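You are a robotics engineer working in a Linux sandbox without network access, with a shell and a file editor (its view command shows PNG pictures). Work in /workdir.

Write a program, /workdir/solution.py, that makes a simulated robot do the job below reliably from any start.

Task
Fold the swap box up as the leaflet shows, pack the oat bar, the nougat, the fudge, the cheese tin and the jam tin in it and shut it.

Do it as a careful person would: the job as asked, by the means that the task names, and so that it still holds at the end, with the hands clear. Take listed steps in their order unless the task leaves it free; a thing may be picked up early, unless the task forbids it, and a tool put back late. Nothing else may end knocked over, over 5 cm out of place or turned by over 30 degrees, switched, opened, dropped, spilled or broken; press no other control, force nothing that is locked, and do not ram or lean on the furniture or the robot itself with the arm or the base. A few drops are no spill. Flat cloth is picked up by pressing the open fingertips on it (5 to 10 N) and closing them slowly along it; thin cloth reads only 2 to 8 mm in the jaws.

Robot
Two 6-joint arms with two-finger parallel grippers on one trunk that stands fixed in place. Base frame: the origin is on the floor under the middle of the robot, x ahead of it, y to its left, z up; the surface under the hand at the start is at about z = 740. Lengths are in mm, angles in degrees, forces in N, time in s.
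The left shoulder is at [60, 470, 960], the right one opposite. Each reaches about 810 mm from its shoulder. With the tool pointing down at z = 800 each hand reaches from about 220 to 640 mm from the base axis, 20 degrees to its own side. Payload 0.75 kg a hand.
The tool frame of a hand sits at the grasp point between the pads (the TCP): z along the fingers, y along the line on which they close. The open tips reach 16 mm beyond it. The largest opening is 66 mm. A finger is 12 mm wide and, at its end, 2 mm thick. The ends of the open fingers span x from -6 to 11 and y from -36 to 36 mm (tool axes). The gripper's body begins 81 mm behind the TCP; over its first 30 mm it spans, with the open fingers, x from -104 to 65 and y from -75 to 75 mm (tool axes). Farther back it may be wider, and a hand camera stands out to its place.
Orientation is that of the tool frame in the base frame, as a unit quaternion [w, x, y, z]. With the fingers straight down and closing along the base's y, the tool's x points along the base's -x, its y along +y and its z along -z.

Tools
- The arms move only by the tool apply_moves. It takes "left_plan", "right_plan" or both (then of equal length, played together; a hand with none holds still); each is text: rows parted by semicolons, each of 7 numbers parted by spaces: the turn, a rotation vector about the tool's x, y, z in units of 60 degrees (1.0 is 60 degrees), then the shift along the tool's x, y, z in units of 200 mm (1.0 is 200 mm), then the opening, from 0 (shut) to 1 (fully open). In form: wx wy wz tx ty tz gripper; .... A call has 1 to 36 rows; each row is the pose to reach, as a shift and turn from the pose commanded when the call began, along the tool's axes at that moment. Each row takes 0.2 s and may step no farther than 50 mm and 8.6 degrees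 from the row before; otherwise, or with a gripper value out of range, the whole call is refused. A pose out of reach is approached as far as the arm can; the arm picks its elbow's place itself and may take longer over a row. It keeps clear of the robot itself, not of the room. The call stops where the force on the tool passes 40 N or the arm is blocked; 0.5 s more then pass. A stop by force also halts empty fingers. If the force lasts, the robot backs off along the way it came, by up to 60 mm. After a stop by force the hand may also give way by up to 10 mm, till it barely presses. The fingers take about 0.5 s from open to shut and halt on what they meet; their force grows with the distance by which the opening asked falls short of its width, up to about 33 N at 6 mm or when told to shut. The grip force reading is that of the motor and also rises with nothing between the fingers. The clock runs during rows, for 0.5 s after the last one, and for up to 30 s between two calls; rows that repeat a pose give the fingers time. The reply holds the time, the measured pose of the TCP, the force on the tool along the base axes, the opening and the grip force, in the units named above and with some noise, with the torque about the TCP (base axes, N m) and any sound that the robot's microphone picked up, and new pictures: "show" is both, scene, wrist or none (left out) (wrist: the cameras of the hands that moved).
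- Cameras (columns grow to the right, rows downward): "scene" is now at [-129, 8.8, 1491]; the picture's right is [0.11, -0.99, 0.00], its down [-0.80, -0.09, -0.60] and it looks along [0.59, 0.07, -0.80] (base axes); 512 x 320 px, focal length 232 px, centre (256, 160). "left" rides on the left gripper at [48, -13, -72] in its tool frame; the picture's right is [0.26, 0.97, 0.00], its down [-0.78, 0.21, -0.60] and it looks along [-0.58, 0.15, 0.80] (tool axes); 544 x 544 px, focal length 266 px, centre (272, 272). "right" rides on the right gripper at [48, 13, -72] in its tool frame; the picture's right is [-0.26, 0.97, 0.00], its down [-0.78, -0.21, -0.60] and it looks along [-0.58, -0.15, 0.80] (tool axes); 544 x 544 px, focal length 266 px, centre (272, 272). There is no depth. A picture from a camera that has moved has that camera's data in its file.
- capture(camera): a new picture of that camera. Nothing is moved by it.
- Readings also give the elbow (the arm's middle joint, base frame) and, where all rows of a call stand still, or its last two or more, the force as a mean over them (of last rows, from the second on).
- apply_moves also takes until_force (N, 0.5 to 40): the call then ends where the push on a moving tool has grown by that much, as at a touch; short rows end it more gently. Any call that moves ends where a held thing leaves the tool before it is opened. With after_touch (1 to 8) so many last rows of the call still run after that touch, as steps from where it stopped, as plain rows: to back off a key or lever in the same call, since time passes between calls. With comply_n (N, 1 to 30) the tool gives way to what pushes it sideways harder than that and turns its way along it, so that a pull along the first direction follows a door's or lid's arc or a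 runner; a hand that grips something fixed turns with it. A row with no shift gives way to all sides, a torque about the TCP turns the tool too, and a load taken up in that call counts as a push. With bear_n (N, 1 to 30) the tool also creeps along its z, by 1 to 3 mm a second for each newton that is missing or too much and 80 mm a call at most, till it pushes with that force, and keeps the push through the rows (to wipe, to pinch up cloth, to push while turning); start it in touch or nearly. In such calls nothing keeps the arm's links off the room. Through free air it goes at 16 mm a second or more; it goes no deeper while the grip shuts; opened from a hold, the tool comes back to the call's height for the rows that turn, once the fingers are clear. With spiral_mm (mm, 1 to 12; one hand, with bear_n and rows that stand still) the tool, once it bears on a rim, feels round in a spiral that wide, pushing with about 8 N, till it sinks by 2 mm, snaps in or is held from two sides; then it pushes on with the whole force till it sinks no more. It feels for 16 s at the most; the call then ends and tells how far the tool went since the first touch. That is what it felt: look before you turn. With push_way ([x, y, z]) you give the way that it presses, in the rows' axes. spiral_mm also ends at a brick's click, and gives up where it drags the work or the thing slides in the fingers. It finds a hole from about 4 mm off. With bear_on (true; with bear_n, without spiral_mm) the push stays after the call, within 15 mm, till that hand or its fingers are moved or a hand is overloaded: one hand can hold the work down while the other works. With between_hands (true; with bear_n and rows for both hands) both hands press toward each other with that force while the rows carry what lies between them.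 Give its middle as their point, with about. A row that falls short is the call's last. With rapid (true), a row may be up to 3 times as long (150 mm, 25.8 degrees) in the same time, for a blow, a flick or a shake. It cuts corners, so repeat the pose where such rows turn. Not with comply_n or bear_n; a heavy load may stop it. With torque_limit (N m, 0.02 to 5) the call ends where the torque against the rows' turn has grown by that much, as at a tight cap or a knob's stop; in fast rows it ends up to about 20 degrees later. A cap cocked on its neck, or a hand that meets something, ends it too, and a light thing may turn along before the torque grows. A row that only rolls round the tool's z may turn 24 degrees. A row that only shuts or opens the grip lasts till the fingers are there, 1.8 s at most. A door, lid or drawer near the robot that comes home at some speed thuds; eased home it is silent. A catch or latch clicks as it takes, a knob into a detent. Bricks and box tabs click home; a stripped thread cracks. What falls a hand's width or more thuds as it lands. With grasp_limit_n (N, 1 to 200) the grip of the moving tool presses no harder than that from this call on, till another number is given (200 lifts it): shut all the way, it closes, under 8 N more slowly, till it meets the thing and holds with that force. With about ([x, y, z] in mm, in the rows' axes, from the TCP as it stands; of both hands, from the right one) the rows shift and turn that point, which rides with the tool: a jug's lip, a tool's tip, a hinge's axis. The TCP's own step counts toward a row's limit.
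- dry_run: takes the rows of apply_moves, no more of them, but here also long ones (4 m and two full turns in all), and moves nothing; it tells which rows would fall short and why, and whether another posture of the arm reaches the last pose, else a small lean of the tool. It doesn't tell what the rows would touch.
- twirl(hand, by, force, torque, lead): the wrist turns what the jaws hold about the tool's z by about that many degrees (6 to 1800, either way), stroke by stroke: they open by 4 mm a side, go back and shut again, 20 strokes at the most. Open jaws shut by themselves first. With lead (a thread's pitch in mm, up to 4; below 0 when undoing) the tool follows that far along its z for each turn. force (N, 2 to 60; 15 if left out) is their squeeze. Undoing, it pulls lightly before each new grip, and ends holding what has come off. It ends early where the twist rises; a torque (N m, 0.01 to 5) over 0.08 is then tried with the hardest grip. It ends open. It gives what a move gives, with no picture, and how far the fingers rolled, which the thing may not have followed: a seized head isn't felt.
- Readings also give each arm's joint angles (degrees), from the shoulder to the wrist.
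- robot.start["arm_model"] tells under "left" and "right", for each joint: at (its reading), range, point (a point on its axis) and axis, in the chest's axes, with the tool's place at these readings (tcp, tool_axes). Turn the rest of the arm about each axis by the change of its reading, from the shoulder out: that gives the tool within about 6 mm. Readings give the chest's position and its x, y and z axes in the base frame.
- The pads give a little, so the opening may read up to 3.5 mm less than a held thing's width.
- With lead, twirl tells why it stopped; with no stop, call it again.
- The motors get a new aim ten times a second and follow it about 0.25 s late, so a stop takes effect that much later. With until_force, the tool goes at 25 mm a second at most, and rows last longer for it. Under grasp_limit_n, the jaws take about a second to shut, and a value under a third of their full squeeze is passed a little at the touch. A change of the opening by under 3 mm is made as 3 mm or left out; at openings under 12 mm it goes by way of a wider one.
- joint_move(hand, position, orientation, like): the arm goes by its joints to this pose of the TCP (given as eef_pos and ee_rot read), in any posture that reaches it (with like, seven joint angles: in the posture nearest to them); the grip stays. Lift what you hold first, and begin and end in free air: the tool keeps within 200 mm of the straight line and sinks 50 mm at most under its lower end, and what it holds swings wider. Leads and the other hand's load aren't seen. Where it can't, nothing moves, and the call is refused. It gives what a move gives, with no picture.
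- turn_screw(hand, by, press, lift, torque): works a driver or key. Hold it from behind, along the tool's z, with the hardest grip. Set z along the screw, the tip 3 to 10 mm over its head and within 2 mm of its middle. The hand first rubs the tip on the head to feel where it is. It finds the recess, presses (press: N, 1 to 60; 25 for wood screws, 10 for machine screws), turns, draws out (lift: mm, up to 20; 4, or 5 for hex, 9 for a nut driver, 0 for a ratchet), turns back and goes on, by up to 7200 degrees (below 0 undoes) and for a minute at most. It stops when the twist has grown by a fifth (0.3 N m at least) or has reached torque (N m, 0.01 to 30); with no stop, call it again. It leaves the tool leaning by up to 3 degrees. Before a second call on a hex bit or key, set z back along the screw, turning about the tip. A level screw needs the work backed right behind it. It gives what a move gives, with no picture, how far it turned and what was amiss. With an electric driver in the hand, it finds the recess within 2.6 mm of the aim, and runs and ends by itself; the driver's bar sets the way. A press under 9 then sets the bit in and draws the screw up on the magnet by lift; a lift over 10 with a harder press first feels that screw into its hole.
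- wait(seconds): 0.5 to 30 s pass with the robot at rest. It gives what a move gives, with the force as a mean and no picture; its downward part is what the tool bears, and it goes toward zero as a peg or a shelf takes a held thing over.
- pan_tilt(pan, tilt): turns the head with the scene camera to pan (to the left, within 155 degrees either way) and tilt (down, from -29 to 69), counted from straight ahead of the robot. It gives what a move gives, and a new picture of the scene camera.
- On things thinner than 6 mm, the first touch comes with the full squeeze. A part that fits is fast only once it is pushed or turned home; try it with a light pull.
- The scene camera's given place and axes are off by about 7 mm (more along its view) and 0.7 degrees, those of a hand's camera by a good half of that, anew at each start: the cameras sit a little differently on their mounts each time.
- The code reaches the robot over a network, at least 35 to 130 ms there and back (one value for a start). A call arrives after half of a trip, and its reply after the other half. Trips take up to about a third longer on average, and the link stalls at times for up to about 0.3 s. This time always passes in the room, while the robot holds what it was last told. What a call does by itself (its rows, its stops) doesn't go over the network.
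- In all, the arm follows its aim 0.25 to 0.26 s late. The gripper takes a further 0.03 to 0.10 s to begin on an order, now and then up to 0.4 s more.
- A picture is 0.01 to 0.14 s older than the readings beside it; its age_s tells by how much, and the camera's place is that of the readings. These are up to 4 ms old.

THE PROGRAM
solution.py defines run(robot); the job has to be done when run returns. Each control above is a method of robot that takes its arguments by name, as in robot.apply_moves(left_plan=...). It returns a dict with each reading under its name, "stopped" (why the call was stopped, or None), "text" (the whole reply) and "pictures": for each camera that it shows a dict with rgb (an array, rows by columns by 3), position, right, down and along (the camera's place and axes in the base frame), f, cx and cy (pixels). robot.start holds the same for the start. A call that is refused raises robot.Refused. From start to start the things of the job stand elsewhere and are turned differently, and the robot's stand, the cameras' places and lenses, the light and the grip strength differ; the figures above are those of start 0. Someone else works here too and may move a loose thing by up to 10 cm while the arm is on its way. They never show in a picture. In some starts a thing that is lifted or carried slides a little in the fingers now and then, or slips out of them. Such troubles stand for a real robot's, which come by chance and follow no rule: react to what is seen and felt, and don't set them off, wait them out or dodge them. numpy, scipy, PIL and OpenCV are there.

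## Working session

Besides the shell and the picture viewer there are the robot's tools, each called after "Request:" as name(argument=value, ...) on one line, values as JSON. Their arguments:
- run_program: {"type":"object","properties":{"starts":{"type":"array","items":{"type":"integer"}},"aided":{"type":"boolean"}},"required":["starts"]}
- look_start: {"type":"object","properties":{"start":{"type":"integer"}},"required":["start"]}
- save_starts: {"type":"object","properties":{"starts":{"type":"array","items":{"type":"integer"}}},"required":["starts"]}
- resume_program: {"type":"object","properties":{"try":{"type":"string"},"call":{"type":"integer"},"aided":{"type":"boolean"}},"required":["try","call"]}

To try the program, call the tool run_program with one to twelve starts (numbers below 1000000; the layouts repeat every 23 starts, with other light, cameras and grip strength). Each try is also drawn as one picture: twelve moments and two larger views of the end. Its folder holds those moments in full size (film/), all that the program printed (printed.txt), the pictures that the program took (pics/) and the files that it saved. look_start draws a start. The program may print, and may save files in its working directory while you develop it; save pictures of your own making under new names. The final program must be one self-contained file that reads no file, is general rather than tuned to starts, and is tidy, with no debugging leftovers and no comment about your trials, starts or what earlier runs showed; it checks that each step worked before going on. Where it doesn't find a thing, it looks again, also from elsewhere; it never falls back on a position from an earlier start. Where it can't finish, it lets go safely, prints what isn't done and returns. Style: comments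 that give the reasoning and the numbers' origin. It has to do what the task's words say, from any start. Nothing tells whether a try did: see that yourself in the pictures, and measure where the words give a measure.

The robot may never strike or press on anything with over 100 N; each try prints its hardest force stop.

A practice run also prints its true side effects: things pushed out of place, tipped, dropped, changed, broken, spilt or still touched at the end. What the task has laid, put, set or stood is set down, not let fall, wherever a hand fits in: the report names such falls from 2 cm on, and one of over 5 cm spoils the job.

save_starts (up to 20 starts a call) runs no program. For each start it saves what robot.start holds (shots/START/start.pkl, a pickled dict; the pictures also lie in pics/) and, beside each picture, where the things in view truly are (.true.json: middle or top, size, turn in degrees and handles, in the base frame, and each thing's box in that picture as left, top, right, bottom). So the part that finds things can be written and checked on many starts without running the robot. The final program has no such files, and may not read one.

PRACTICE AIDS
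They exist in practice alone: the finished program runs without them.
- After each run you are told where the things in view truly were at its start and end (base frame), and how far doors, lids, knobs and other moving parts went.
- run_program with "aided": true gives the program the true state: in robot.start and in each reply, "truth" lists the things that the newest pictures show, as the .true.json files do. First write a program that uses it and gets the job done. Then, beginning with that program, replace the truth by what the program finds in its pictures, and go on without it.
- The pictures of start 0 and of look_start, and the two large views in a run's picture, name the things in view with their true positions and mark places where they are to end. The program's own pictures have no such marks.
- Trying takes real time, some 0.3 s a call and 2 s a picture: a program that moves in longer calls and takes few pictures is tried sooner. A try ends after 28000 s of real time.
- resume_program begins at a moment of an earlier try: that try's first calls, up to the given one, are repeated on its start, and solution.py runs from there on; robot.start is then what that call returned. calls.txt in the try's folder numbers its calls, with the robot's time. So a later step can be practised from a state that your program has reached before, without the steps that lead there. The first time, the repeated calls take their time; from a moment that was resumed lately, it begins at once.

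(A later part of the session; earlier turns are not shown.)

```bash
cd /workdir && cat src/p1.py
```

```text
"""Fold the swap box as the leaflet shows, pack the five things in it and shut it.

The program has three parts:
  * Arm moves a soft arm accurately, by allowing for its friction and its give.
  * View, fit and measure lay a jointed model of the box over the pictures. The
    flat blank also serves as the target on which arms and cameras are calibrated.
  * Job does the leaflet's steps. Each is a loop: look, act, look whether it worked.

Lengths are in mm, angles in degrees and forces in N.
"""
import re
from collections import namedtuple
from contextlib import suppress
from functools import partial
from itertools import product

import cv2
import numpy as np
from scipy.spatial.transform import Rotation

X, Y, Z = np.eye(3)
TABLE = 740.0


class Trouble(Exception):
    """A move or a look has failed: the hands have to back off and look again."""


# ------------------------------------------------------------------- geometry

def sin(angle):
    return np.sin(np.radians(angle))


def cos(angle):
    return np.cos(np.radians(angle))


def bearing(x, y):
    return np.degrees(np.arctan2(y, x))


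def norm(v):
    return np.linalg.norm(v, axis=-1)


def unit(v):
    return np.asarray(v, float) / norm(v)


def level(v):
    """The horizontal part of a vector."""
    return v * (X + Y)


def turned(vector):
    """The matrix of a rotation vector."""
    return cv2.Rodrigues(np.radians(np.array(vector, float)))[0]


def turn_of(matrix):
    """The rotation vector of a matrix."""
    return Rotation.from_matrix(matrix).as_rotvec(degrees=True)


def frame(fingers, jaws):
    """Tool axes from the way the fingers point and the line on which they close."""
    z = unit(fingers)
    y = unit(jaws - z * (jaws @ z))
    return np.c_[np.cross(y, z), y, z]


def leaning(tilt, heading, roll=0):
    """Tool axes with the fingertips leading by tilt toward heading.

    At roll 0 the jaws are level and the hand's bulky side (-x) is on top.
    """
    ahead = turned(Z * heading)[:, 0]
    axes = frame(ahead * sin(tilt) - Z * cos(tilt), np.cross(Z, ahead))
    return axes @ turned(Z * roll)


# The TCP's place, the tool's axes and the opening. None leaves a part as it is.
Pose = namedtuple("Pose", "p R w", defaults=(None, None, None))
STAY = Pose()
OPEN = 66.0
TIP = 16.0      # from the TCP to the fingertips


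def tip_at(point, axes, opening=0, finger=0):
    """The pose with one fingertip (1 or -1, by the tool's y) or their middle at point."""
    return Pose(point - axes @ [0, finger * opening / 2, TIP], axes, opening)


def moved(pose, shift):
    return pose._replace(p=pose.p + shift)


def between(a, b, step, turn):
    """Even steps from pose a to pose b. An order to shut is given at once."""
    swing = turn_of(a.R.T @ b.R)
    count = max(1, int(np.ceil(max(norm(b.p - a.p) / step, norm(swing) / turn))))
    return [Pose(a.p + (b.p - a.p) * k, a.R @ turned(swing * k),
                 a.w + (b.w - a.w) * k if b.w > 0 else 0)
            for k in np.arange(1, count + 1) / count]


# ------------------------------------------------------------------- the arms

# From robot.start["arm_model"]. The joints are counted as waist, shoulder, elbow,
# forearm roll, wrist pitch and tool roll.
SIDE = {"left": 1, "right": -1}
SHOULDER = {hand: np.array([60.0, 470.0 * side, 960.0]) for hand, side in SIDE.items()}
SIGNS = {hand: np.array([-side, 1, 1, -side, 1, -side]) for hand, side in SIDE.items()}
UPPER_ARM, FOREARM, HAND = 305.94, 300.0, 200.0
CRANK = 11.31       # the elbow sits this far off the upper arm's zero line
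LOWEST = np.array([-175, -104, 2, -175, -105, -175])
HIGHEST = np.array([175, 70, 178, 175, 126, 175])
# N m per radian, measured as the give of the tool under a known push.
STIFFNESS = np.array([60.0, 400, 400, 90, 150, 60])
# The front top edge (x, z) of the robot's own deck, as dry_run reports it.
DECK = (175.0, 833.0)


def chain(hand, q):
    """The joints' points and axes, the TCP and the tool's axes at joint angles q."""
    waist = turned(Z * q[0])
    upper = waist @ [sin(q[1] + CRANK), 0, cos(q[1] + CRANK)]
    elbow = SHOULDER[hand] + upper * UPPER_ARM
    fore = waist @ turned(Y * (q[1] + q[2] - 90))
    wrist = elbow + fore[:, 0] * FOREARM
    rolled = fore @ turned(X * q[3])
    end = rolled @ turned(Y * q[4]) @ turned(X * q[5])
    R = np.c_[-end[:, 2], end[:, 1], end[:, 0]]
    points = np.array([SHOULDER[hand]] * 2 + [elbow] + [wrist] * 3)
    axes = np.array([Z, waist[:, 1], waist[:, 1], fore[:, 0], rolled[:, 1], R[:, 2]])
    return points, axes, wrist + R[:, 2] * HAND, R


def forward(hand, q):
    return chain(hand, q)[2:]


def jacobian(hand, q):
    """The TCP's shift (m) and turn (radians) for a radian of each joint."""
    points, axes, p, _ = chain(hand, q)
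    return np.c_[np.cross(axes, p - points) / 1000, axes].T


def inverse(hand, p, R, near=None):
    """Joint angles with the elbow up and the wrist nearest to near, or None."""
    w = p - R[:, 2] * HAND - SHOULDER[hand]
    out, span = np.hypot(*w[:2]), norm(w)
    if not 60 < span < UPPER_ARM + FOREARM + 2:     # a straight arm can read a little long
        return None
    corner = (UPPER_ARM ** 2 + span ** 2 - FOREARM ** 2) / (2 * UPPER_ARM * span)
    upper = bearing(out, w[2]) + np.degrees(np.arccos(min(corner, 1)))
    fore = bearing(out - UPPER_ARM * cos(upper), w[2] - UPPER_ARM * sin(upper))
    waist, shoulder = bearing(*w[:2]), 90 - upper - CRANK
    end = (turned(Z * waist) @ turned(-Y * fore)).T @ np.c_[R[:, 2], R[:, 1], -R[:, 0]]
    wrist = Rotation.from_matrix(end).as_euler("XYX", degrees=True)
    if near is not None:
        both = np.array([wrist, wrist * [1, -1, 1] + [180, 0, 180]])
        both += 360 * np.round((near[3:] - both) / 360) * [1, 0, 1]
        wrist = both[np.abs(both - near[3:]).sum(1).argmin()]
    return np.r_[waist, shoulder, 90 - shoulder - fore, wrist]


def stretched(hand, pose):
    """The pose, leant about its fingertips if that keeps the wrist within 585 mm."""
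    out = level(pose.p - pose.R[:, 2] * HAND - SHOULDER[hand])
    lean = turned(np.cross(unit(out), Z) * np.degrees(max(0, norm(out) - 585) / (HAND + TIP)))
    return tip_at(pose.p + pose.R[:, 2] * TIP, lean @ pose.R, pose.w)


def spheres(hand, pose):
    """Middles and radii of spheres that cover fingers (the first ten), hand and forearm."""
    camera = -13 * SIDE[hand]
    rows = [(0, side * (pose.w / 2 + r * 0.45), z, r) for side in (-1, 1)
            for z, r in ((11, 5), (-3, 9), (-22, 15), (-45, 20), (-68, 18))]
    rows += [(0, y, -93, 16) for y in range(-60, 61, 20)]               # finger rail
    rows += [(0, 0, z, 36) for z in (-125, -150, -185, -215)]           # motors
    rows += [(-83, 0, -122, 29), (-52, 0, -135, 22)]                    # bulky side
    rows += [(52, camera, -80, 15), (30, camera, -85, 10)]              # camera
    rows = np.array(rows, float)
    middles, radii = pose.p + rows[:, :3] @ pose.R.T, rows[:, 3]
    q = inverse(hand, pose.p, pose.R)
    if q is None:
        return middles, radii
    elbow, wrist = chain(hand, q)[0][2:4]
    return np.r_[middles, np.linspace(wrist, elbow, 7)[1:]], np.r_[radii, [28] * 6]


def trailing(q, way, press):
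    """How far each joint comes to rest beyond its command, by friction and sag.

    way is 1 for a joint that last turned up and -1 for one that turned down. The
    figures are measured in free air. Those of shoulder and elbow grow with the
    weight that they carry, and a downward press of 22 N takes that weight off.
    """
    upper, fore = sin(q[1] + CRANK), sin(q[1] + q[2])
    up = np.array([-0.13, 0.2 + 0.1 * upper, -0.04, -0.23, -0.24, -0.23])
    down = np.array([0.12, 0.07 + 1.38 * upper + 1.13 * fore, 0.07 + 0.9 * fore,
                     0.23, 0.27, 0.25])
    down[1:3] = up[1:3] + (down - up)[1:3] * np.clip(1 - press / 22, 0, 1)
    return (up + down) / 2 + (up - down) / 2 * way


class Link:
    """The calls to the robot, its newest readings and the clicks that it has heard."""

    def __init__(self, robot):
        self.robot = robot
        self.last = robot.start
        self.clicks = 0

    def call(self, name, **arguments):
        try:
            self.last = getattr(self.robot, name)(**arguments)
        except self.robot.Refused as refusal:
            raise Trouble(f"{name} was refused: {refusal}") from None
        self.clicks += self.last["text"].count("click")
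        return self.last

    def picture(self, camera):
        return self.robot.capture(camera=camera)["pictures"][camera]


class Arm:
    """One arm, moved in calibrated coordinates.

    want is where the tool should be and load the force that it should exert there.
    command is what the robot has been told in order to bring that about.
    """

    def __init__(self, link, hand, lens):
        self.link, self.hand, self.lens = link, hand, lens
        self.other = None
        self.way = np.zeros(6)
        self.carrying = False
        self.reset()

    def reset(self):
        """After a stop the robot takes the measured pose for the commanded one."""
        self.want, self.command = self.pose, self.reading
        self.load = np.zeros(3)

    @property
    def reading(self):
        last = self.link.last
        axes = Rotation.from_quat(np.roll(last[f"{self.hand}_ee_rot"], -1)).as_matrix()
        return Pose(np.array(last[f"{self.hand}_eef_pos"], float), axes,
                    min(OPEN, last[f"{self.hand}_grip_width"]))

    @property
    def angles(self):
        """The joint angles as read. The third of the robot's seven is always 0."""
        return np.delete(self.link.last[f"{self.hand}_joint angles"], 2) * SIGNS[self.hand]

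    @property
    def q(self):
        """The joint angles, worked out from the pose, which is read more finely."""
        q = inverse(self.hand, *self.reading[:2], self.angles)
        return self.angles if q is None else q

    @property
    def pose(self):
        p, R = forward(self.hand, self.q + self.lens.errors[:6])
        return Pose(p + self.lens.errors[6:9], R, self.reading.w)

    @property
    def pressing(self):
        return self.load[2] < -1

    def tip(self, finger=0):
        p, R, w = self.pose
        return p + R @ [0, finger * w / 2, TIP]

    def joints(self, pose, near=None):
        """The joint readings that put the tool at pose, or None."""
        offsets, shift = self.lens.errors[:6], self.lens.errors[6:9]
        q = inverse(self.hand, pose.p - shift, pose.R,
                    None if near is None else near + offsets)
        return None if q is None else q - offsets

    def gap(self, path):
        """The least room between this arm on a path and the other one."""
        theirs, sizes = spheres(self.other.hand, self.other.pose)
        return min((norm(mine[:, None] - theirs) - radii[:, None] - sizes).min()
                   for mine, radii in (spheres(self.hand, pose) for pose in path))

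    def room(self, path):
        """The least margin on a path, in degrees or mm. Below 0 it can't be followed.

        A joint needs 8 degrees to its stops for the offsets that go adds. The robot
        keeps about 14 mm between the hand and its deck, and judges by its readings.
        """
        q, least = None, np.inf
        for pose in path:
            q = self.joints(pose, q)
            if q is None:
                return -np.inf
            middles, radii = spheres(self.hand, Pose(*forward(self.hand, q), pose.w))
            deck = norm(np.maximum(middles[:, [0, 2]] - DECK, 0)) - radii
            least = min(least, *(q - LOWEST - 8), *(HIGHEST - q - 8), deck.min() - 14)
        return least

    def go(self, *poses, step=30, turn=7, load=None, **options):
        """Move through poses, at step mm and turn degrees a row, exerting load."""
        path = [self.want]
        for pose in poses or [STAY]:
            parts = (old if new is None else new for old, new in zip(path[-1], pose))
            path += between(path[-1], Pose(*parts), step, turn)
        load = self.load if load is None else load + np.zeros(3)
        # A sudden change of load would swing the arm into the 40 N stop.
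        ramp = 3 if np.abs(load - self.load).max() > 3 else 1
        path = path[1:] + [path[-1]] * (ramp + 1 - len(path))
        if self.gap(path) < min(0, self.gap([self.want]) - 2):
            raise Trouble("the hands would meet")

        q, way = self.joints(self.want, self.q), self.way
        rows, creep = [self.command], 0
        for i, pose in enumerate(path):
            before, q = q, self.joints(pose, q)
            if q is None or before is None:
                raise Trouble("a pose is out of reach")
            # A joint's friction has changed sides after 0.15 degrees of travel.
            way = np.clip(way + (q - before) / 0.15, -1, 1)
            force = self.load + (load - self.load) * min(1, (i + 1) / ramp)
            p, R = self._aim(q, way, force)
            if "bear_n" in options:     # the robot then sees to the height itself
                creep = p[2] - self._aim(q, way, np.r_[force[:2], self.load[2]])[0][2]
            rows += between(rows[-1], Pose(p - Z * creep, R, pose.w), 48, 8.4)
        self.want, self.load, self.way = path[-1], load, way
        self._send(rows[1:], options)
        if "bear_n" in options:
            self.command = moved(self.command, Z * creep)
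            self.take_height()

    def _aim(self, q, way, force):
        """The command under which the arm rests at q and exerts force."""
        give = np.degrees(jacobian(self.hand, q)[:3].T @ force / STIFFNESS)
        return forward(self.hand, q - trailing(q, way, -force[2]) + give)

    def _send(self, rows, options):
        stops = 0
        while rows:
            p, R, _ = self.command
            part = rows[:36]
            table = [np.r_[turn_of(R.T @ row.R) / 60, R.T @ (row.p - p) / 200,
                           np.clip(row.w / OPEN, 0, 1)] for row in part]
            options[f"{self.hand}_plan"] = ";".join(
                " ".join(f"{value:.5f}" for value in row) for row in table)
            if "bear_n" in options:
                options["push_way"] = list(R.T @ -Z)
            reply = self.link.call("apply_moves", **options)
            stops += bool(reply["stopped"])
            count = self._rows_done(reply, stops) or len(part)
            self.command, rows = part[count - 1], rows[count:]
            if reply["stopped"]:
                # Take up the path again, and the other hand's press, which a stop ends.
                self.command = self.reading._replace(w=self.command.w)
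                rows = between(self.command, part[count - 1], 20, 5) + rows
                press = -self.other.load[2]
                self.other.reset()
                if press > 1:
                    self.other.bear(press, settle=3, bear_on=True)

    def _rows_done(self, reply, stops):
        """The row at which a call has ended early for a harmless reason, if it has."""
        text, stopped = reply["text"], reply["stopped"]
        if stopped:
            # Card that springs out of the jaws is reported like a dropped thing, and
            # a hand that holds the box down can wedge itself as the box shifts.
            row = re.search(r"stopped in row (\d+)", text)
            sprung = "held thing left" in text and not self.carrying
            self.carrying &= "held thing left" not in text
            wedged = f"({self.other.hand} hand)" in stopped and self.other.pressing
            if row and (sprung or wedged) and stops < 3:
                return int(row[1])
            self.other.reset()
        elif "out of reach" in text:
            short = re.search(r"row (\d+):.*?short by ([\d.]+) mm and ([\d.]+) deg", text)
            if short and float(short[2]) < 4 and float(short[3]) < 7:
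                return int(short[1])
        else:
            return None
        self.reset()
        raise Trouble(stopped or "a pose is out of reach")

    def take_height(self):
        """Go on from the height at which the tool has come to rest."""
        shift = Z * (self.pose.p[2] - self.want.p[2])
        self.want, self.command = moved(self.want, shift), moved(self.command, shift)

    def by(self, shift, **options):
        self.go(Pose(self.want.p + shift), **options)

    def grip(self, opening, force=200):
        """Set the opening, and wait until the fingers are there or have met something."""
        self.go(Pose(w=opening), STAY, STAY, grasp_limit_n=force)
        for _ in range(5):
            width = self.pose.w
            if abs(width - opening) < 3:
                return
            self.go(STAY, STAY)
            if abs(self.pose.w - width) < 0.5:
                return

    def bear(self, press, *poses, side=0, settle=6, **options):
        """Press down with a known force, and push sideways with side."""
        self.go(*poses, *[STAY] * settle, load=side - Z * press, bear_n=press, **options)

    def land(self, press=4):
        """Creep down until the tool rests on something."""
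        for settle in (9, 4, 4, 4, 4):
            height = self.pose.p[2]
            self.bear(press, settle=settle)
            if abs(self.pose.p[2] - height) < 0.3:
                return

    def drive(self, *poses, within=4, most=25, **options):
        """Go, then lean on what resists, with up to most N, until the tool is there."""
        self.go(*poses, **options)
        for _ in range(3):
            short = self.want.p - self.pose.p
            if norm(short) < within:
                return
            J = jacobian(self.hand, self.q)[:3]
            force = self.load + 0.7 * np.linalg.solve(J / STIFFNESS @ J.T, short / 1000)
            self.go(load=force * min(1, most / norm(force)))

    def bend_elbow(self):
        """Rows can bend a straight elbow the wrong way, to its stop. A joint move can't."""
        if self.angles[2] > CRANK + 8:
            return
        p, R, _ = self.reading
        p = p + Z * 20 + unit(SHOULDER[self.hand] - p + R[:, 2] * HAND) * 40
        like = np.insert(inverse(self.hand, p, R, self.angles) * SIGNS[self.hand], 2, 0)
        self.link.call("joint_move", hand=self.hand, position=p.tolist(), like=like.tolist(),
                       orientation=list(self.link.last[f"{self.hand}_ee_rot"]))
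        self.reset()

    def jump(self, pose):
        """Go through free air by the joints, so that the wrist can't wind up."""
        start, end = self.joints(self.want, self.q), self.joints(pose)
        if start is None or end is None:
            raise Trouble("a pose is out of reach")
        count = int(np.abs(end - start).max() / 15) + 1
        floor, path = min(pose.p[2], self.want.p[2]), []
        for q in np.linspace(start, end, count + 1)[1:]:
            p, R = forward(self.hand, q + self.lens.errors[:6])
            p = p + self.lens.errors[6:9]
            path.append(Pose(np.r_[p[:2], max(p[2], floor)], R, pose.w))
        self.go(*path, step=45, turn=8, load=0)
        # Nothing is touched here, so what is missing is an error in command. Up to
        # 2 degrees of it are the wrist's own friction.
        slip = self.pose.R @ self.want.R.T
        slip = slip if norm(turn_of(slip)) > 2 else np.eye(3)
        p, R, w = self.command
        self.command = Pose(p + self.pose.p - self.want.p, slip @ R, w)
```

```bash
cd /workdir && cp v091.py /tmp/v091_safe.py && cat src/p3.py
```

```text
# --------------------------------------------------------------------- the job

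# Where a hand holds the box down with its shut fingertips, and how it leans there.
# Each spot is over 12 mm from any crease, whose groove would grip the tips, and each
# lean keeps that hand out of the way of the one that works.
Spot = namedtuple("Spot", "hand u v lean")
DRAG = Spot("left", 0, 60, (25, -60, 0))
SWING = Spot("left", 50, 175, (0, -40, 0))
PIVOT = Spot("right", 0, -58, (32, 75, 0))
HOLD_SIDE = {LEFT: Spot("right", 8, -58, (42, 93, -70)),
             RIGHT: Spot("right", -8, -58, (40, 90, 70))}
HOLD_EAR = {(LEFT, BACK): HOLD_SIDE[LEFT],
            (LEFT, FRONT): Spot("right", 58, -128, (37, 88, 167)),
            (RIGHT, BACK): Spot("right", 0, -58, (40, 90, -70)),
            (RIGHT, FRONT): Spot("right", -63, -128, (30, 96, 114))}
HOLD_FRONT = Spot("left", 5, 15, (30, -92, -50))
HOLD_LID = Spot("right", 0, 45, (32, 75, 0))

# Where the box is put for each kind of work, so that both hands reach it and stay off
# the robot's deck. The open blank is 551 mm long, and there are about 600 mm between
# the things on the right and the camera rig's parts on the left.
AT_SIDE = {LEFT: (412, 108), RIGHT: (356, 108)}
AT_EARS = {LEFT: (412, 108), RIGHT: (328, 110)}
AT_FRONT, AT_LOCK = (334, 110), (335, 88)
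AT_LID = {LEFT: (430, 38), RIGHT: (400, 38)}
AT_PACK = (336, 50)
YAW = 2.0

# Where a hand's camera looks at the box from: its aim (u, v), height and lean.
Stand = namedtuple("Stand", "hand u v height lean")
ABOVE = {su: Stand("left", 35 * su, 0, 340, (12, 0, 0)) for su in (LEFT, 0, RIGHT)}
FROM_FRONT = Stand("right", 0, -130, 260, (25, 90, 0))
OVER_LID = Stand("left", 0, 190, 420, (15, -20, 0))

# Hand poses (x, y, height, tilt, heading, roll) for the calibration. Each has the
# blank in view wherever it lies, and together they turn every joint widely.
CALIBRATION = {
    "left": [(430, 70, 210, 35, -130, 140), (280, 40, 140, 25, 60, 80),
             (320, 250, 160, 35, 150, -170), (340, 220, 160, 40, -70, -80),
             (490, -20, 140, 40, -50, 90), (390, 190, 150, 35, 80, -110),
             (300, 140, 160, 35, 170, -20), (310, 30, 170, 35, -30, -150)],
    "right": [(390, -110, 170, 30, -60, 100), (280, 120, 140, 40, 10, 140),
              (520, -90, 220, 25, 60, -80), (310, 160, 160, 40, 90, -60),
              (420, -110, 210, 40, 0, -110), (300, -100, 140, 35, 170, 110),
              (370, -110, 130, 35, 90, 130), (380, -100, 120, 35, 180, -80)]}
PARKED = {"left": (370, 330, 1040), "right": (370, -220, 900)}


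class Hands:
    """Looking at the box, getting about it, holding it and shifting it."""

    def __init__(self, robot):
        self.link = Link(robot)
        self.scene = Lens("scene")
        self.arms = {hand: Arm(self.link, hand, Lens(hand)) for hand in SIDE}
        self.left, self.right = self.arms.values()
        self.left.other, self.right.other = self.right, self.left
        self.box = None
        self.expected = {}      # hinges worked on since the last look, and their due angles

    # Looking

    def view(self, arm=None):
        if arm is None:
            return View(self.scene, self.link.picture("scene"))
        return View(arm.lens, self.link.picture(arm.hand), arm.q, arm.pressing)

    def calibrate(self):
        """Find the blank, and from many views of it the errors of arms and cameras."""
        head = self.link.robot.start["pictures"]["scene"]["position"]
        to_table = np.array([410, 20, TABLE]) - head
        self.link.call("pan_tilt", pan=bearing(*to_table[:2]),
                       tilt=min(69, bearing(norm(to_table[:2]), -to_table[2])))
        self.park(self.right)
        self.park(self.left)
        lenses = [self.scene, self.left.lens, self.right.lens]
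        views = [self.view()]
        for arm in self.arms.values():
            for x, y, height, *lean in CALIBRATION[arm.hand]:
                arm.jump(Pose(np.array([x, y, TABLE + height]), leaning(*lean), OPEN))
                arm.go(STAY)
                views.append(self.view(arm))
            self.park(arm)
        # Anywhere in front of the robot will do as a start: the search is wide.
        flat = np.r_[390, 65, 8, np.zeros(len(INDEX))]
        spread = np.r_[30, 30, 10, np.zeros(len(INDEX))]
        before, after = (fit([view], find(view, flat, span=184), spread)
                         for view in (views[0], self.view()))
        state = fit(views, after, spread, (40, 40, 25, 16, 8, 5, 3, 3), lenses=lenses)
        # If someone has moved the blank meanwhile, the views don't belong together.
        if norm(before - after) < 5 and agreement(views) > 0.8:
            self.box = Box(state)
        else:
            for lens in lenses:
                lens.forget()
        for arm in self.arms.values():
            arm.want = arm.pose._replace(w=arm.want.w)

    def aim_camera(self, arm, target, height, lean):
        """Put a hand's camera over target, where its open fingers don't hide that."""
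        axes = leaning(*lean)
        ray = axes @ unit([-0.2, 0, 1])
        camera = axes @ [48, -13 * SIDE[arm.hand], -72]
        self.reach(arm, Pose(target + ray * height / ray[2] - camera, axes, OPEN))
        arm.go(STAY)

    def look(self, stand=None):
        """Measure the box's place and the hinges that have been worked on."""
        if stand:
            self.aim_camera(self.arms[stand.hand], self.box.point(stand.u, stand.v), *stand[3:])
        views = [self.view()]
        views += [self.view(arm) for arm in self.arms.values()
                  if stand and arm.hand == stand.hand or norm(arm.pose.p - self.box.origin) < 250]
        box = measure(views, self.box, self.expected)
        share = agreement(views)
        if share < 0.85:        # it may have been moved a long way
            found = Box(find(views[0], self.box.bent(**self.expected).state))
            other = measure(views, self.box.placed(found.origin, found.yaw), self.expected)
            if agreement(views) > share:
                box, share = other, agreement(views)
        if share < 0.6:
            raise Trouble("the box can't be made out")
        self.box, self.expected = box, {}

    def recover(self):
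        """After trouble: get clear, and look until the box is found again."""
        self.back_off()
        if self.box is None:
            return
        for stand in (ABOVE[0], FROM_FRONT, OVER_LID):
            try:
                return self.look(stand)
            except Trouble:
                for arm in self.arms.values():
                    self.park(arm)
                self.expected = {hinge: self.box[hinge] for hinge in INDEX} | self.expected
        raise Trouble("the box can't be found")

    # Getting about

    def travel_height(self, arm):
        """75 mm over the box. The right hand keeps away from a lid that lies back."""
        if self.box is None:
            return TABLE + 125
        top = 0
        for box in (self.box, self.box.bent(**self.expected)):
            if arm is self.left or box["back_wall"] > 35:
                corners = [slab @ axes.T + origin
                           for axes, origin, slab in zip(*panel_frames(box.state), SLABS)]
                top = max(top, np.concatenate(corners)[:, 2].max())
        return max(TABLE + 125, top + 75)

    def rise(self, arm):
        arm.bend_elbow()
        if arm.pressing:        # let the arm unbend first, or it would drag the box
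            arm.go(Pose(arm.pose.p), STAY, STAY, STAY, load=0)
            arm.by(Z * 22, step=8)
            arm.take_height()
        climb = self.travel_height(arm) - arm.want.p[2]
        if climb > 5:
            arm.by(Z * climb, load=0)

    def reach(self, arm, pose):
        """Go up, across and down to pose. An idle hand that is in the way is parked."""
        self.rise(arm)
        over = moved(pose, Z * max(0, self.travel_height(arm) - pose.p[2]))
        if not arm.other.pressing and arm.gap([over, pose]) < 100:
            self.park(arm.other)
        arm.jump(over)
        if over.p[2] > pose.p[2]:
            arm.go(pose)

    def park(self, arm):
        self.rise(arm)
        arm.jump(Pose(np.array(PARKED[arm.hand], float), leaning(0, 0), arm.want.w))

    def back_off(self):
        """Set down what is carried, let go and rise, the upper hand first."""
        for arm in sorted(self.arms.values(), key=lambda arm: -arm.pose.p[2]):
            for move in (self.set_down, self.withdraw, self.rise, self.rise):
                with suppress(Trouble):     # one way out may be barred, and the next open
                    move(arm)

    @staticmethod
    def set_down(arm):
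        carrying, arm.carrying = arm.carrying, False
        if carrying:
            arm.land(3)

    def withdraw(self, arm):
        """Open the jaws if they may hold something, and draw them back off it."""
        if arm.pose.w > 0.8 and arm.tip()[2] < self.travel_height(arm) - 25:
            arm.go(Pose(arm.pose.p, w=min(OPEN, arm.pose.w + 20)), STAY, load=0)
            arm.by(-25 * arm.want.R[:, 2], step=8)

    # Holding and shifting the box

    def is_on(self, spot):
        arm = self.arms[spot.hand]
        return (norm(arm.tip() - self.box.point(spot.u, spot.v, CARD)) < 12
                and norm(turn_of(arm.pose.R.T @ leaning(*spot.lean))) < 9)

    def touch(self, spot):
        """Set a hand's shut fingertips on a spot."""
        arm = self.arms[spot.hand]
        if not self.is_on(spot):
            self.reach(arm, tip_at(self.box.point(spot.u, spot.v, 14), leaning(*spot.lean)))
            arm.land(8)
        return arm

    def lies_at(self, place, within, skew=7):
        return norm(self.box.origin[:2] - place) < within and abs(self.box.yaw - YAW) < skew

    def brace(self, spot, stand, place=None):
        """Have the box at place, held down on spot, and seen since it was last touched."""
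        holder = self.arms[spot.hand]
        for _ in range(4):
            if holder.pressing and self.is_on(spot) and (not place or self.lies_at(place, 16)):
                return
            if place:
                self.bring(place)
            self.rise(holder.other)
            # The folds push the box with up to 13 N, and pads grip card with about 0.8.
            self.touch(spot).bear(18, bear_on=True)
            self.look(stand)
        raise Trouble("the box can't be held")

    def bring(self, place):
        """Turn and slide the open blank to place."""
        for _ in range(4):
            if abs(self.box.yaw - YAW) > 5:
                self.swing()
            elif not self.lies_at(place, 9):
                self.drag(place)
        if not self.lies_at(place, 16):
            raise Trouble("the blank won't go to its place")

    def swing(self):
        """Turn the blank by its lid, about the right hand's fingertips."""
        self.rise(self.left)
        self.touch(PIVOT).bear(6, bear_on=True)
        arm = self.touch(SWING)
        for _ in range(4):
            angle = YAW - self.box.yaw
            if abs(angle) < 3:
                break
            angle += 2 * np.sign(angle)     # what the arm's give takes up
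            pivot = self.right.tip()
            lever = level(arm.tip() - pivot)
            arm.go(*[Pose(arm.want.p + turned(Z * a) @ lever - lever)
                     for a in np.linspace(0, angle, int(abs(angle) / 1.5) + 2)[1:]],
                   load=unit(np.cross(Z, lever)) * 4 * np.sign(angle) - Z * 15)
            origin = pivot + turned(Z * angle) @ (self.box.origin - pivot)
            self.box = self.box.placed(origin, self.box.yaw + angle)
            self.look()
        self.rise(arm)

    def drag(self, place):
        """Slide the blank under the left fingertips, which grip it better than the table."""
        self.rise(self.right)
        arm = self.touch(DRAG)
        for _ in range(2):
            shift = np.r_[place, TABLE] - self.box.origin
            if norm(shift) < 7:
                break
            arm.by(shift, load=unit(shift) * 4 - Z * 11, step=8)
            arm.go(load=-Z * 8)
            self.box = self.box.placed(place, self.box.yaw)
            self.look()
        self.rise(arm)

    def astride(self, z, tilt=0, v=-88, opening=0, u=0):
        """The right hand from above, with a finger on either side of the front wall."""
        axes = frame(self.box.way(0, sin(tilt), -cos(tilt)), self.box.way(0, 1))
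        return tip_at(self.box.point(u, v, z), axes, opening)

    def pinch_wall(self, u=0):
        """Take the finished front wall, which is the box's one stiff handle."""
        self.rise(self.left)
        self.reach(self.right, self.astride(20, opening=28, u=u))
        self.right.grip(0)
        if not 5 < self.right.pose.w < 14:      # it reads about 9 mm
            raise Trouble("the front wall isn't in the jaws")

    def release_wall(self):
        self.right.go(load=0)
        self.right.grip(26)
        self.rise(self.right)

    def carry(self, place):
        """Slide the box by its front wall."""
        for _ in range(3):
            if self.lies_at(place, 12, skew=5):
                return
            self.pinch_wall()
            self.box = self.box.placed(place, YAW)
            self.right.go(self.astride(21), step=10, turn=2)
            self.release_wall()
            self.look(OVER_LID)
        if not self.lies_at(place, 20):
            raise Trouble("the box won't go to its place")


class Section:
    """The upright plane across a hinge, in which one finger of an open hand works.

    d leads out from the hinge along the flat panel, z up, and t along the hinge, away
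    from the arm. The hand leans that way by lean, which lengthens its reach.
    """

    def __init__(self, box, arm, hinge, outward, finger, lean=0):
        self.arm, self.finger, self.lean = arm, finger, lean
        self.origin, self.out = box.point(*hinge), box.way(*outward)
        along = np.cross(self.out, Z)
        self.along = along * np.sign(along @ (self.origin - SHOULDER[arm.hand]))
        self.axes = frame(self.along * sin(lean) - Z * cos(lean), self.out * finger)

    def pose(self, d, z, tilt=8, opening=OPEN, t=0):
        point = self.origin + self.out * d + Z * z + self.along * t
        return tip_at(point, turned(np.cross(Z, self.out) * tilt) @ self.axes, opening, self.finger)

    def tip(self):
        """The fingertip's d, z and t."""
        return np.array([self.out, Z, self.along]) @ (self.arm.tip(self.finger) - self.origin)
```

```bash
cd /workdir && sed -n 1,380p src/p4.py
```

```text
# A crease resists with about 0.31 N m. It springs all the way back from the first 16
# degrees, and keeps 0.59 of what it is bent beyond them. So a panel that is to stand
# square by itself has to be bent to about 165 degrees.
CREASE_TORQUE = 310.0   # N mm


class Job(Hands):
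    """The leaflet's steps. Each method named in steps makes one try and looks at the result."""

    def __init__(self, robot):
        super().__init__(robot)
        self.finished = set()   # hinges felt to have gone all the way, and packed things
        self.sightings = {}

    def steps(self):
        """What is to be done, in order: its name, its test, and one try at it."""
        def over(hinge, angle, felt=False):
            return lambda: self.box[hinge] > angle and (not felt or hinge in self.finished)

        yield "finding the blank", lambda: self.box is not None, self.calibrate
        for su in (RIGHT, LEFT):
            name = f"{NAME_U[su]}_side"
            # From a side that leans out farther, the ears would bar the inner wall.
            yield name, over(name, 79), partial(self.side, su)
        for su, sv in product((LEFT, RIGHT), (BACK, FRONT)):
            name = f"{NAME_U[su]}_{NAME_V[sv]}_ear"
            yield name, over(name, 85, felt=True), partial(self.ear, su, sv)
        yield "front wall", over("front_wall", 27), self.front_wall
        yield "inner wall", self.is_locked, self.inner_wall
        yield "back wall", over("back_wall", 18), self.back_wall
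        for su in (RIGHT, LEFT):
            name = f"{NAME_U[su]}_wing"
            # A wing that stands out farther would come down on top of the side.
            yield name, over(name, 84, felt=True), partial(self.wing, su)
        yield "flap", over("flap", 35), self.flap
        for thing in THINGS:
            yield (f"packing the {thing.name}", partial(self.finished.__contains__, thing.name),
                   partial(self.pack, thing))
        yield "shutting the lid", self.is_shut, self.shut

    def achieve(self, done, attempt, tries=8):
        troubled = False
        for tried in range(tries + 1):
            try:
                if troubled:
                    self.recover()
                    troubled = False
                if done():
                    return True
                if tried < tries:
                    attempt()
            except Trouble as trouble:
                print(f"Backing off: {trouble}")
                troubled = True
        return False

    def leave(self):
        """Let go, and take both hands well away from the box."""
        self.back_off()
        for arm in (self.right, self.left):
            try:
                self.park(arm)
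            except Trouble as trouble:
                print(f"The {arm.hand} hand stays where it is: {trouble}")

    # The sides

    def side(self, su):
        name, arm = NAME_U[su], self.left
        self.brace(HOLD_SIDE[su], ABOVE[su], AT_SIDE[su])
        angle = self.box[f"{name}_side"]
        # The right side is the far one: there the hand leans out, and sags more.
        far = su == RIGHT
        if angle < 4:
            self.expected = {f"{name}_side": 8}
            section = Section(self.box, arm, (su * HALF_U, -15), (su, 0), -su, lean=20 * far)
            self.prise(section, WALL, push=13, lift=4 if far else 2)
        else:
            # Folded so far over, the side bends its ears back against the base.
            self.expected = {f"{name}_side": 89, f"{name}_front_ear": -39, f"{name}_back_ear": -39}
            section = Section(self.box, arm, (su * HALF_U, 35), (su, 0), -su, lean=12 * far)
            self.fold_over(section, angle)
        self.look(ABOVE[su])

    def prise(self, section, length, push, lift=0):
        """Lift a flat panel by friction on its cut edge, so that it stays up by 8 degrees.

        No finger gets under card that lies flat, but one pushed against the edge
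        carries it up along its arc, while the other hand takes that push.
        """
        arm, holder, out = section.arm, section.arm.other, section.out
        self.reach(arm, section.pose(length + 6, 12))
        arm.land(3)
        holder.bear(18, side=out * 3, settle=3, bear_on=True)
        arm.bear(5, section.pose(length - 1, section.tip()[1]), side=-out * 8, step=1.5, settle=4)
        # The tip has to leave the table slowly, or it jumps off the 3 mm edge.
        d, z, t = section.tip()
        arm.go(*[section.pose(d, z + up, t=t) for up in (0, 0, 0, .3, .6, .9, 1.2, 1.5, 2, 2.5, 3)],
               load=-out * 8)
        if push > 9:
            holder.bear(18, side=out * (push - 5), settle=3, bear_on=True)
        arm.go(STAY, STAY, STAY, STAY, load=-out * push)
        d, _, t = section.tip()
        hinge, held = d - length, holder.tip()
        for first, last in ((5, 18), (20, 27), (28, 34)):
            # The upward force that, together with the push, makes the crease's torque.
            up = (CREASE_TORQUE / length - push * sin(0.9 * last)) / cos(0.9 * last)
            angles = np.linspace(first, last, int((last - first) * length / 90) + 2)
            arm.go(*[section.pose(hinge + length * cos(a), z + length * sin(a), t=t)
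                     for a in angles], load=-out * push + Z * (up + lift))
            slid = (holder.tip() - held) @ out
            if norm(section.tip()[:2] - [hinge + slid, z]) < length - 9:
                break       # the tip is off the edge
        holder.bear(17, side=out * 3, settle=1, bear_on=True)
        arm.go(section.pose(length + 8, section.tip()[1] + 4), load=0, step=4)
        arm.go(section.pose(length + 8, 50))
        arm.take_height()
        holder.bear(17, Pose(holder.pose.p), settle=2, bear_on=True)

    def fold_over(self, section, start):
        """Get a finger under a lifted side, and fold that right over onto the base."""
        arm, holder, out = section.arm, section.arm.other, section.out
        low = CARD / 2 + 5 * sin(section.lean)      # a leaning tip touches with its corner

        def behind(angle, radius, opening=30):
            return section.pose(radius * cos(angle) + CARD / 2 * sin(angle),
                                low + radius * sin(angle) - CARD / 2 * cos(angle), 0, opening)

        self.reach(arm, section.pose(WALL + 6, 12, 11))
        arm.land(3)
        table = section.tip()[1]
        holder.bear(18, side=out * 3, settle=2, bear_on=True)
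        # At first the edge rides on the finger's face, with the tip this far below it.
        under = min(12, WALL * sin(start))
        arm.go(section.pose(WALL * cos(start), table + WALL * sin(start) - under + 1, 11),
               STAY, STAY, load=-out * 7, step=2 if start < 25 else 5)
        arm.go(*[section.pose(WALL * cos(a),
                              table + WALL * sin(a) - np.interp(a, (30, 65), (under, 14)),
                              np.interp(a, (40, 75), (11, 0)))
                 for a in np.arange(min(start, 60) + 3, 66, 4)], load=-out * 7 + Z * 2)
        # The jaws close meanwhile, to keep the idle finger off the other hand.
        arm.go(behind(75, 35, OPEN), behind(90, 35, 55), behind(110, 37, 40), step=8, load=-out * 5)
        arm.go(*[behind(a, 40) for a in (120, 130, 140, 150)], step=8, load=-out * 4 - Z * 10)
        for press, angle in ((16, 152), (21, 160), (25, 163)):
            arm.bear(press, Pose(np.r_[behind(angle, 42).p[:2], arm.want.p[2]]), step=3)
            d, z, _ = section.tip()
            if not 0 < bearing(d, z - low) < 158:
                break
        arm.bear(10, settle=4)
        arm.go(*[behind(a, 38) for a in np.linspace(163, 70, 6)], section.pose(30, 65, 0, 30),
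               step=15, load=0)
        arm.take_height()
        holder.bear(17, Pose(holder.pose.p), settle=2, bear_on=True)

    # The ears and the wings. They hang on panels that give way to a push, so they are
    # first twisted in the jaws, and then squeezed flat against those panels.

    def ear(self, su, sv):
        side, name = f"{NAME_U[su]}_side", f"{NAME_U[su]}_{NAME_V[sv]}_ear"
        self.brace(HOLD_EAR[su, sv], ABOVE[su], AT_EARS[su])
        box = self.box
        if box[name] < 55:
            self.expected = {side: 87, name: 76}
            self.twist_ear(su, sv, box[name], box[side])
        else:
            self.expected = {side: 87, name: 93}
            self.squeeze(name, box.point(su * HALF_U, sv * EAR_V, 48), Z, box.way(0, sv),
                         box.way(-su, 0), radius=34, start=72)
        self.look(ABOVE[su])

    def twist_ear(self, su, sv, start, side):
        arm, box = self.left, self.box

        def pinch(angle, opening=0, up=0, side=88, lean=10):
            # The hand leans along the ear, which keeps its wrist still, over the hinge.
            hinge = box.way(su * cos(side), 0, sin(side))
            ear, jaws = (turned(hinge * su * sv * a) @ box.way(0, sv)
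                         for a in (angle, max(angle, -20) + 90))    # the tool can't roll farther
            axes = turned(jaws * su * sv * -lean) @ frame(-hinge, -sv * jaws)
            point = box.point(su * HALF_U, sv * EAR_V) + hinge * (25 + up) + ear * 35
            return stretched(arm.hand, tip_at(point, axes, opening))

        self.reach(arm, pinch(start, 36, 35, side))
        arm.go(pinch(start, 36, 0, side), step=12)
        self.pinch_card(arm)
        angles = np.linspace(start, 162, int((162 - start) / 6.5))[1:]
        # The ear clears the flat wall below it by 1.5 mm: it is carried high and nose up.
        arm.go(*[pinch(a, up=3, lean=13) for a in angles if a < 45], turn=8.2, load=Z * 3)
        if arm.pose.w > 7:
            raise Trouble("the ear has caught and is prising the jaws open")
        arm.go(*[pinch(a) for a in angles if a >= 45], turn=8.2, load=0)
        arm.go(*[pinch(a) for a in np.linspace(162, 92, 10)[1:]], pinch(90, 24), STAY,
               pinch(90, 24, 35), pinch(90, 24, 70), turn=8.2)

    @staticmethod
    def pinch_card(arm):
        arm.grip(0)
        if not 0.8 < arm.pose.w < 6:        # one layer reads about 2 mm
            raise Trouble("no card is in the jaws")

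    def best_roll(self, arm, path):
        """The jaws work either way round: choose the way with the most room."""
        def margin(roll):
            rolled = [Pose(p, R @ roll, w) for p, R, w in path]
            body = min((middles[10:, 2] - radii[10:]).min()
                       for middles, radii in (spheres(arm.hand, pose) for pose in rolled))
            return min(arm.room(rolled), arm.gap(rolled), body - TABLE - 50)

        return max((np.eye(3), turned(Z * 180)), key=margin)

    def squeeze(self, name, end, toward, flat, inward, radius, start, lean=0, sag=0, aside=0):
        """Catch a half folded tab and its panel between the fingers, and shut them.

        end is the end of the hinge and toward leads along that to the hand. The tab
        points along flat at 0 degrees and along inward at 90. Fingertips are given in
        these two directions, the one behind the panel first. The hand leans inward by
        lean, picks the panel up from where it sags, and comes and goes by way of aside.
        """
        arm, roll = self.left, np.eye(3)

        def fingers(back, front, opening=None, leant=1):
            back, front = (end - toward * 28 + flat * a + inward * b for a, b in (back, front))
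            axes = frame(inward * sin(lean * leant) - toward * cos(lean * leant), front - back)
            opening = min(OPEN, norm(front - back)) if opening is None else opening
            return stretched(arm.hand, tip_at((back + front) / 2, axes @ roll, opening))

        def on_tab(angle):
            return radius * cos(angle) + CARD * sin(angle), radius * sin(angle) - CARD * cos(angle)

        edge, panel = on_tab(start)[0], (-radius, -CARD)
        first, last = ((-10, -32), (edge + 20, radius - 7)), (panel, (-radius, 15))
        roll = self.best_roll(arm, [moved(fingers(*first), sag + flat * aside), fingers(*last)])
        entry = moved(fingers(*first, OPEN), sag)
        self.finished.discard(name)
        self.reach(arm, moved(entry, flat * aside + Z * 73))
        arm.go(moved(entry, flat * aside), entry, step=15)
        arm.go(fingers((-14, -5), (edge + 18, radius - 3)), step=6, turn=5)
        arm.drive(fingers((-20, -5), on_tab(92)), fingers(panel, on_tab(125), leant=0.5),
                  step=6, turn=5, within=5, most=8)
        arm.go(fingers(panel, on_tab(145), 0, leant=0), fingers(*last, 0, leant=0),
               STAY, STAY, STAY, load=0, grasp_limit_n=200)
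        caught = 2.5 < arm.pose.w < 9       # two layers read 3 to 6 mm
        # The front finger stays well behind the tab's edge, which it would drag along.
        wide = fingers((0, radius + 2 - OPEN), (0, radius + 2), leant=0)
        arm.go(fingers(*last, 30, leant=0), wide, moved(wide, flat * aside),
               moved(wide, flat * aside + Z * 83), step=15)
        if caught:
            self.finished.add(name)

    def lifted(self):
        """The back wall's angle for work on the lid, which sags to 20 or 30 degrees.

        Along so low a lid the hand would meet the rig's camera, which is 80 mm high.
        """
        return max(35, self.box["back_wall"] + 4)

    def pick_up(self, pinch, sag):
        """Come in steeply over a sagging wing or flap, lift it to that pose and pinch it."""
        arm, steep = self.left, turned(self.box.way(14, 0)) @ pinch.R
        entry = tip_at(pinch.p + pinch.R[:, 2] * TIP + sag, steep, OPEN)
        self.reach(arm, moved(entry, -steep[:, 2] * 42))
        arm.go(entry, pinch._replace(w=OPEN), step=15)
        self.pinch_card(arm)

    def wing(self, su):
        name, arm = f"{NAME_U[su]}_wing", self.left
        self.carry(AT_LID[su])
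        self.brace(HOLD_LID, OVER_LID)
        box = self.box
        rest, slope, _ = box.lid_frame(box["back_wall"], box["lid"])
        hinge, along, inward = box.lid_frame(self.lifted(), box["lid"])
        sag = rest - hinge + (slope - along) * 146
        flat, roll = box.way(su, 0), np.eye(3)
        hinge = hinge + flat * WING_U

        def pinch(angle, opening=0, up=146):
            point = hinge + along * up + (flat * cos(angle) + inward * sin(angle)) * 26
            axes = frame(-along, flat * sin(angle) - inward * cos(angle))
            return tip_at(point, axes @ roll, opening)

        start = box[name]
        self.expected = {"back_wall": 26, name: 60 if start < 40 else 92}
        if start < 40:
            roll = self.best_roll(arm, [pinch(a) for a in np.linspace(start, 125, 5)])
            self.pick_up(pinch(start), sag)
            arm.go(*[pinch(a) for a in np.linspace(start, 125, 18)[1:]], turn=8.2)
            arm.go(*[pinch(a) for a in np.linspace(125, 70, 8)[1:]], pinch(70, 30), STAY,
                   pinch(70, 30, 195), turn=8.2)
        else:       # the flap is in the way from behind, so the hand comes in from the side
            self.squeeze(name, hinge + along * 170, along, flat, inward, radius=32, start=60,
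                         lean=3, sag=sag, aside=48)
            # A wing this far open can push the box away, so that the jaws shut too near
            # the crease. The pictures tell that only to 8 degrees, so it is squeezed twice.
            if start < 70:
                self.finished.discard(name)
        self.look(OVER_LID)

    # The front wall

    def before_front(self, d, z, opening, tilt, finger=-1):
        """The right hand with a fingertip d before the front hinge. Finger -1 is the outer one."""
        axes = self.astride(0, tilt).R
        return tip_at(self.box.point(0, -HALF_V - d, z), axes, opening, finger)

    def front_wall(self):
        """Bend the front wall up, with the wall top and the inner wall still in line with it."""
        arm, length = self.right, 101.5
        self.brace(HOLD_FRONT, FROM_FRONT, AT_FRONT)
        if self.box["front_wall"] < 4:
            self.expected = {"front_wall": 9}
            self.prise(Section(self.box, arm, (0, -HALF_V), (0, -1), -1), length, push=8)
        else:
            self.expected = {"front_wall": 33}
            fork = partial(self.before_front, opening=50, tilt=38)
            self.reach(arm, fork(length + 7, 14))
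            arm.land(3)
            table = self.box.local(arm.tip(-1))[2]
            arm.go(fork(length + 7, table + 1), fork(96, table + 1), fork(90, table + 6),
                   load=self.box.way(0, 2), step=5)
            # The finger slides in toward the hinge as it rises, to bend that crease alone.
            arm.go(*[fork(r * cos(a), r * sin(a)) for a, r in
                     ((15, 86), (30, 78), (45, 62), (60, 46), (72, 42), (82, 42))], step=8)
            arm.go(fork(35, 30), fork(95, 30), fork(130, 60), load=0, step=15)
            arm.take_height()
        self.look(FROM_FRONT)

    def is_locked(self):
        return self.link.clicks >= 2 and self.box["front_wall"] > 80

    def inner_wall(self):
        """Roll the inner wall over the ears, until both its tabs click into the base."""
        arm = self.right
        self.brace(HOLD_FRONT, FROM_FRONT, AT_LOCK)
        wall, top, inner = (self.box[hinge] for hinge in ("front_wall", "wall_top", "inner_wall"))
        self.expected = {"front_wall": 89, "wall_top": 82, "inner_wall": 97}
        if wall > 75 and top + inner > 140:
            self.reach(arm, self.astride(12, 0, -83, 36))
        else:
            self.roll_inner_wall(wall, top, wall + top + inner)
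        arm.go(self.astride(12, 0, -81, 29), self.astride(5, 0, -81, 29), step=6, load=0)
        arm.land()
        arm.bear(3)
        # Squeezing the foot of the walls and rocking the hand works the tabs to their slots.
        z = self.box.local(arm.tip())[2] + 1
        arm.go(self.astride(z, -6, -84), STAY, STAY, STAY, load=0, grasp_limit_n=200)
        for tilt in (6, -10, 6, -10, 10, -12):
            if self.link.clicks < 2:
                arm.go(self.astride(z, tilt, -87), turn=4)
        arm.go(self.astride(z, 0, -87))
        arm.go(Pose(w=30), STAY, STAY, self.astride(66, 0, -87, 30))
        if self.link.clicks >= 2:
            # The inner wall is now out of sight, and holds ears and sides square.
            square = {hinge: 90 for hinge in INDEX if hinge.endswith(("side", "front_ear"))}
            self.box = self.box.bent(**self.expected, **square)
            self.expected = {"front_wall": 89}
        self.look(FROM_FRONT)

    def roll_inner_wall(self, wall, top, slope):
        """The inner finger leads the inner wall round, and the outer one backs the front wall.

        slope is the inner wall's angle to the table. The ears stop the wall top at 97
        degrees and the sides stop the front wall at 90, so each crease bends in turn.
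        """
        arm = self.right

        def on_inner(wall, top, slope, radius=32, off=2.5):
            bends = np.array([wall, wall + top, slope, slope - 90])
            lengths = np.array([WALL, WALL_TOP, radius, off])
            return np.array([lengths @ cos(bends), CARD / 2 + lengths @ sin(bends)])

        def leading(wall, top, slope):
            return self.before_front(*on_inner(wall, top, slope), 20 + wall / 3, 35, finger=1)

        def backing(wall, off=2.5):
            return self.before_front(33 * cos(wall) + off * sin(wall),
                                     CARD / 2 + 33 * sin(wall) - off * cos(wall), OPEN, 45)

        # The outer fingertip's place, the wall top's angle, the slope and the inner radius.
```

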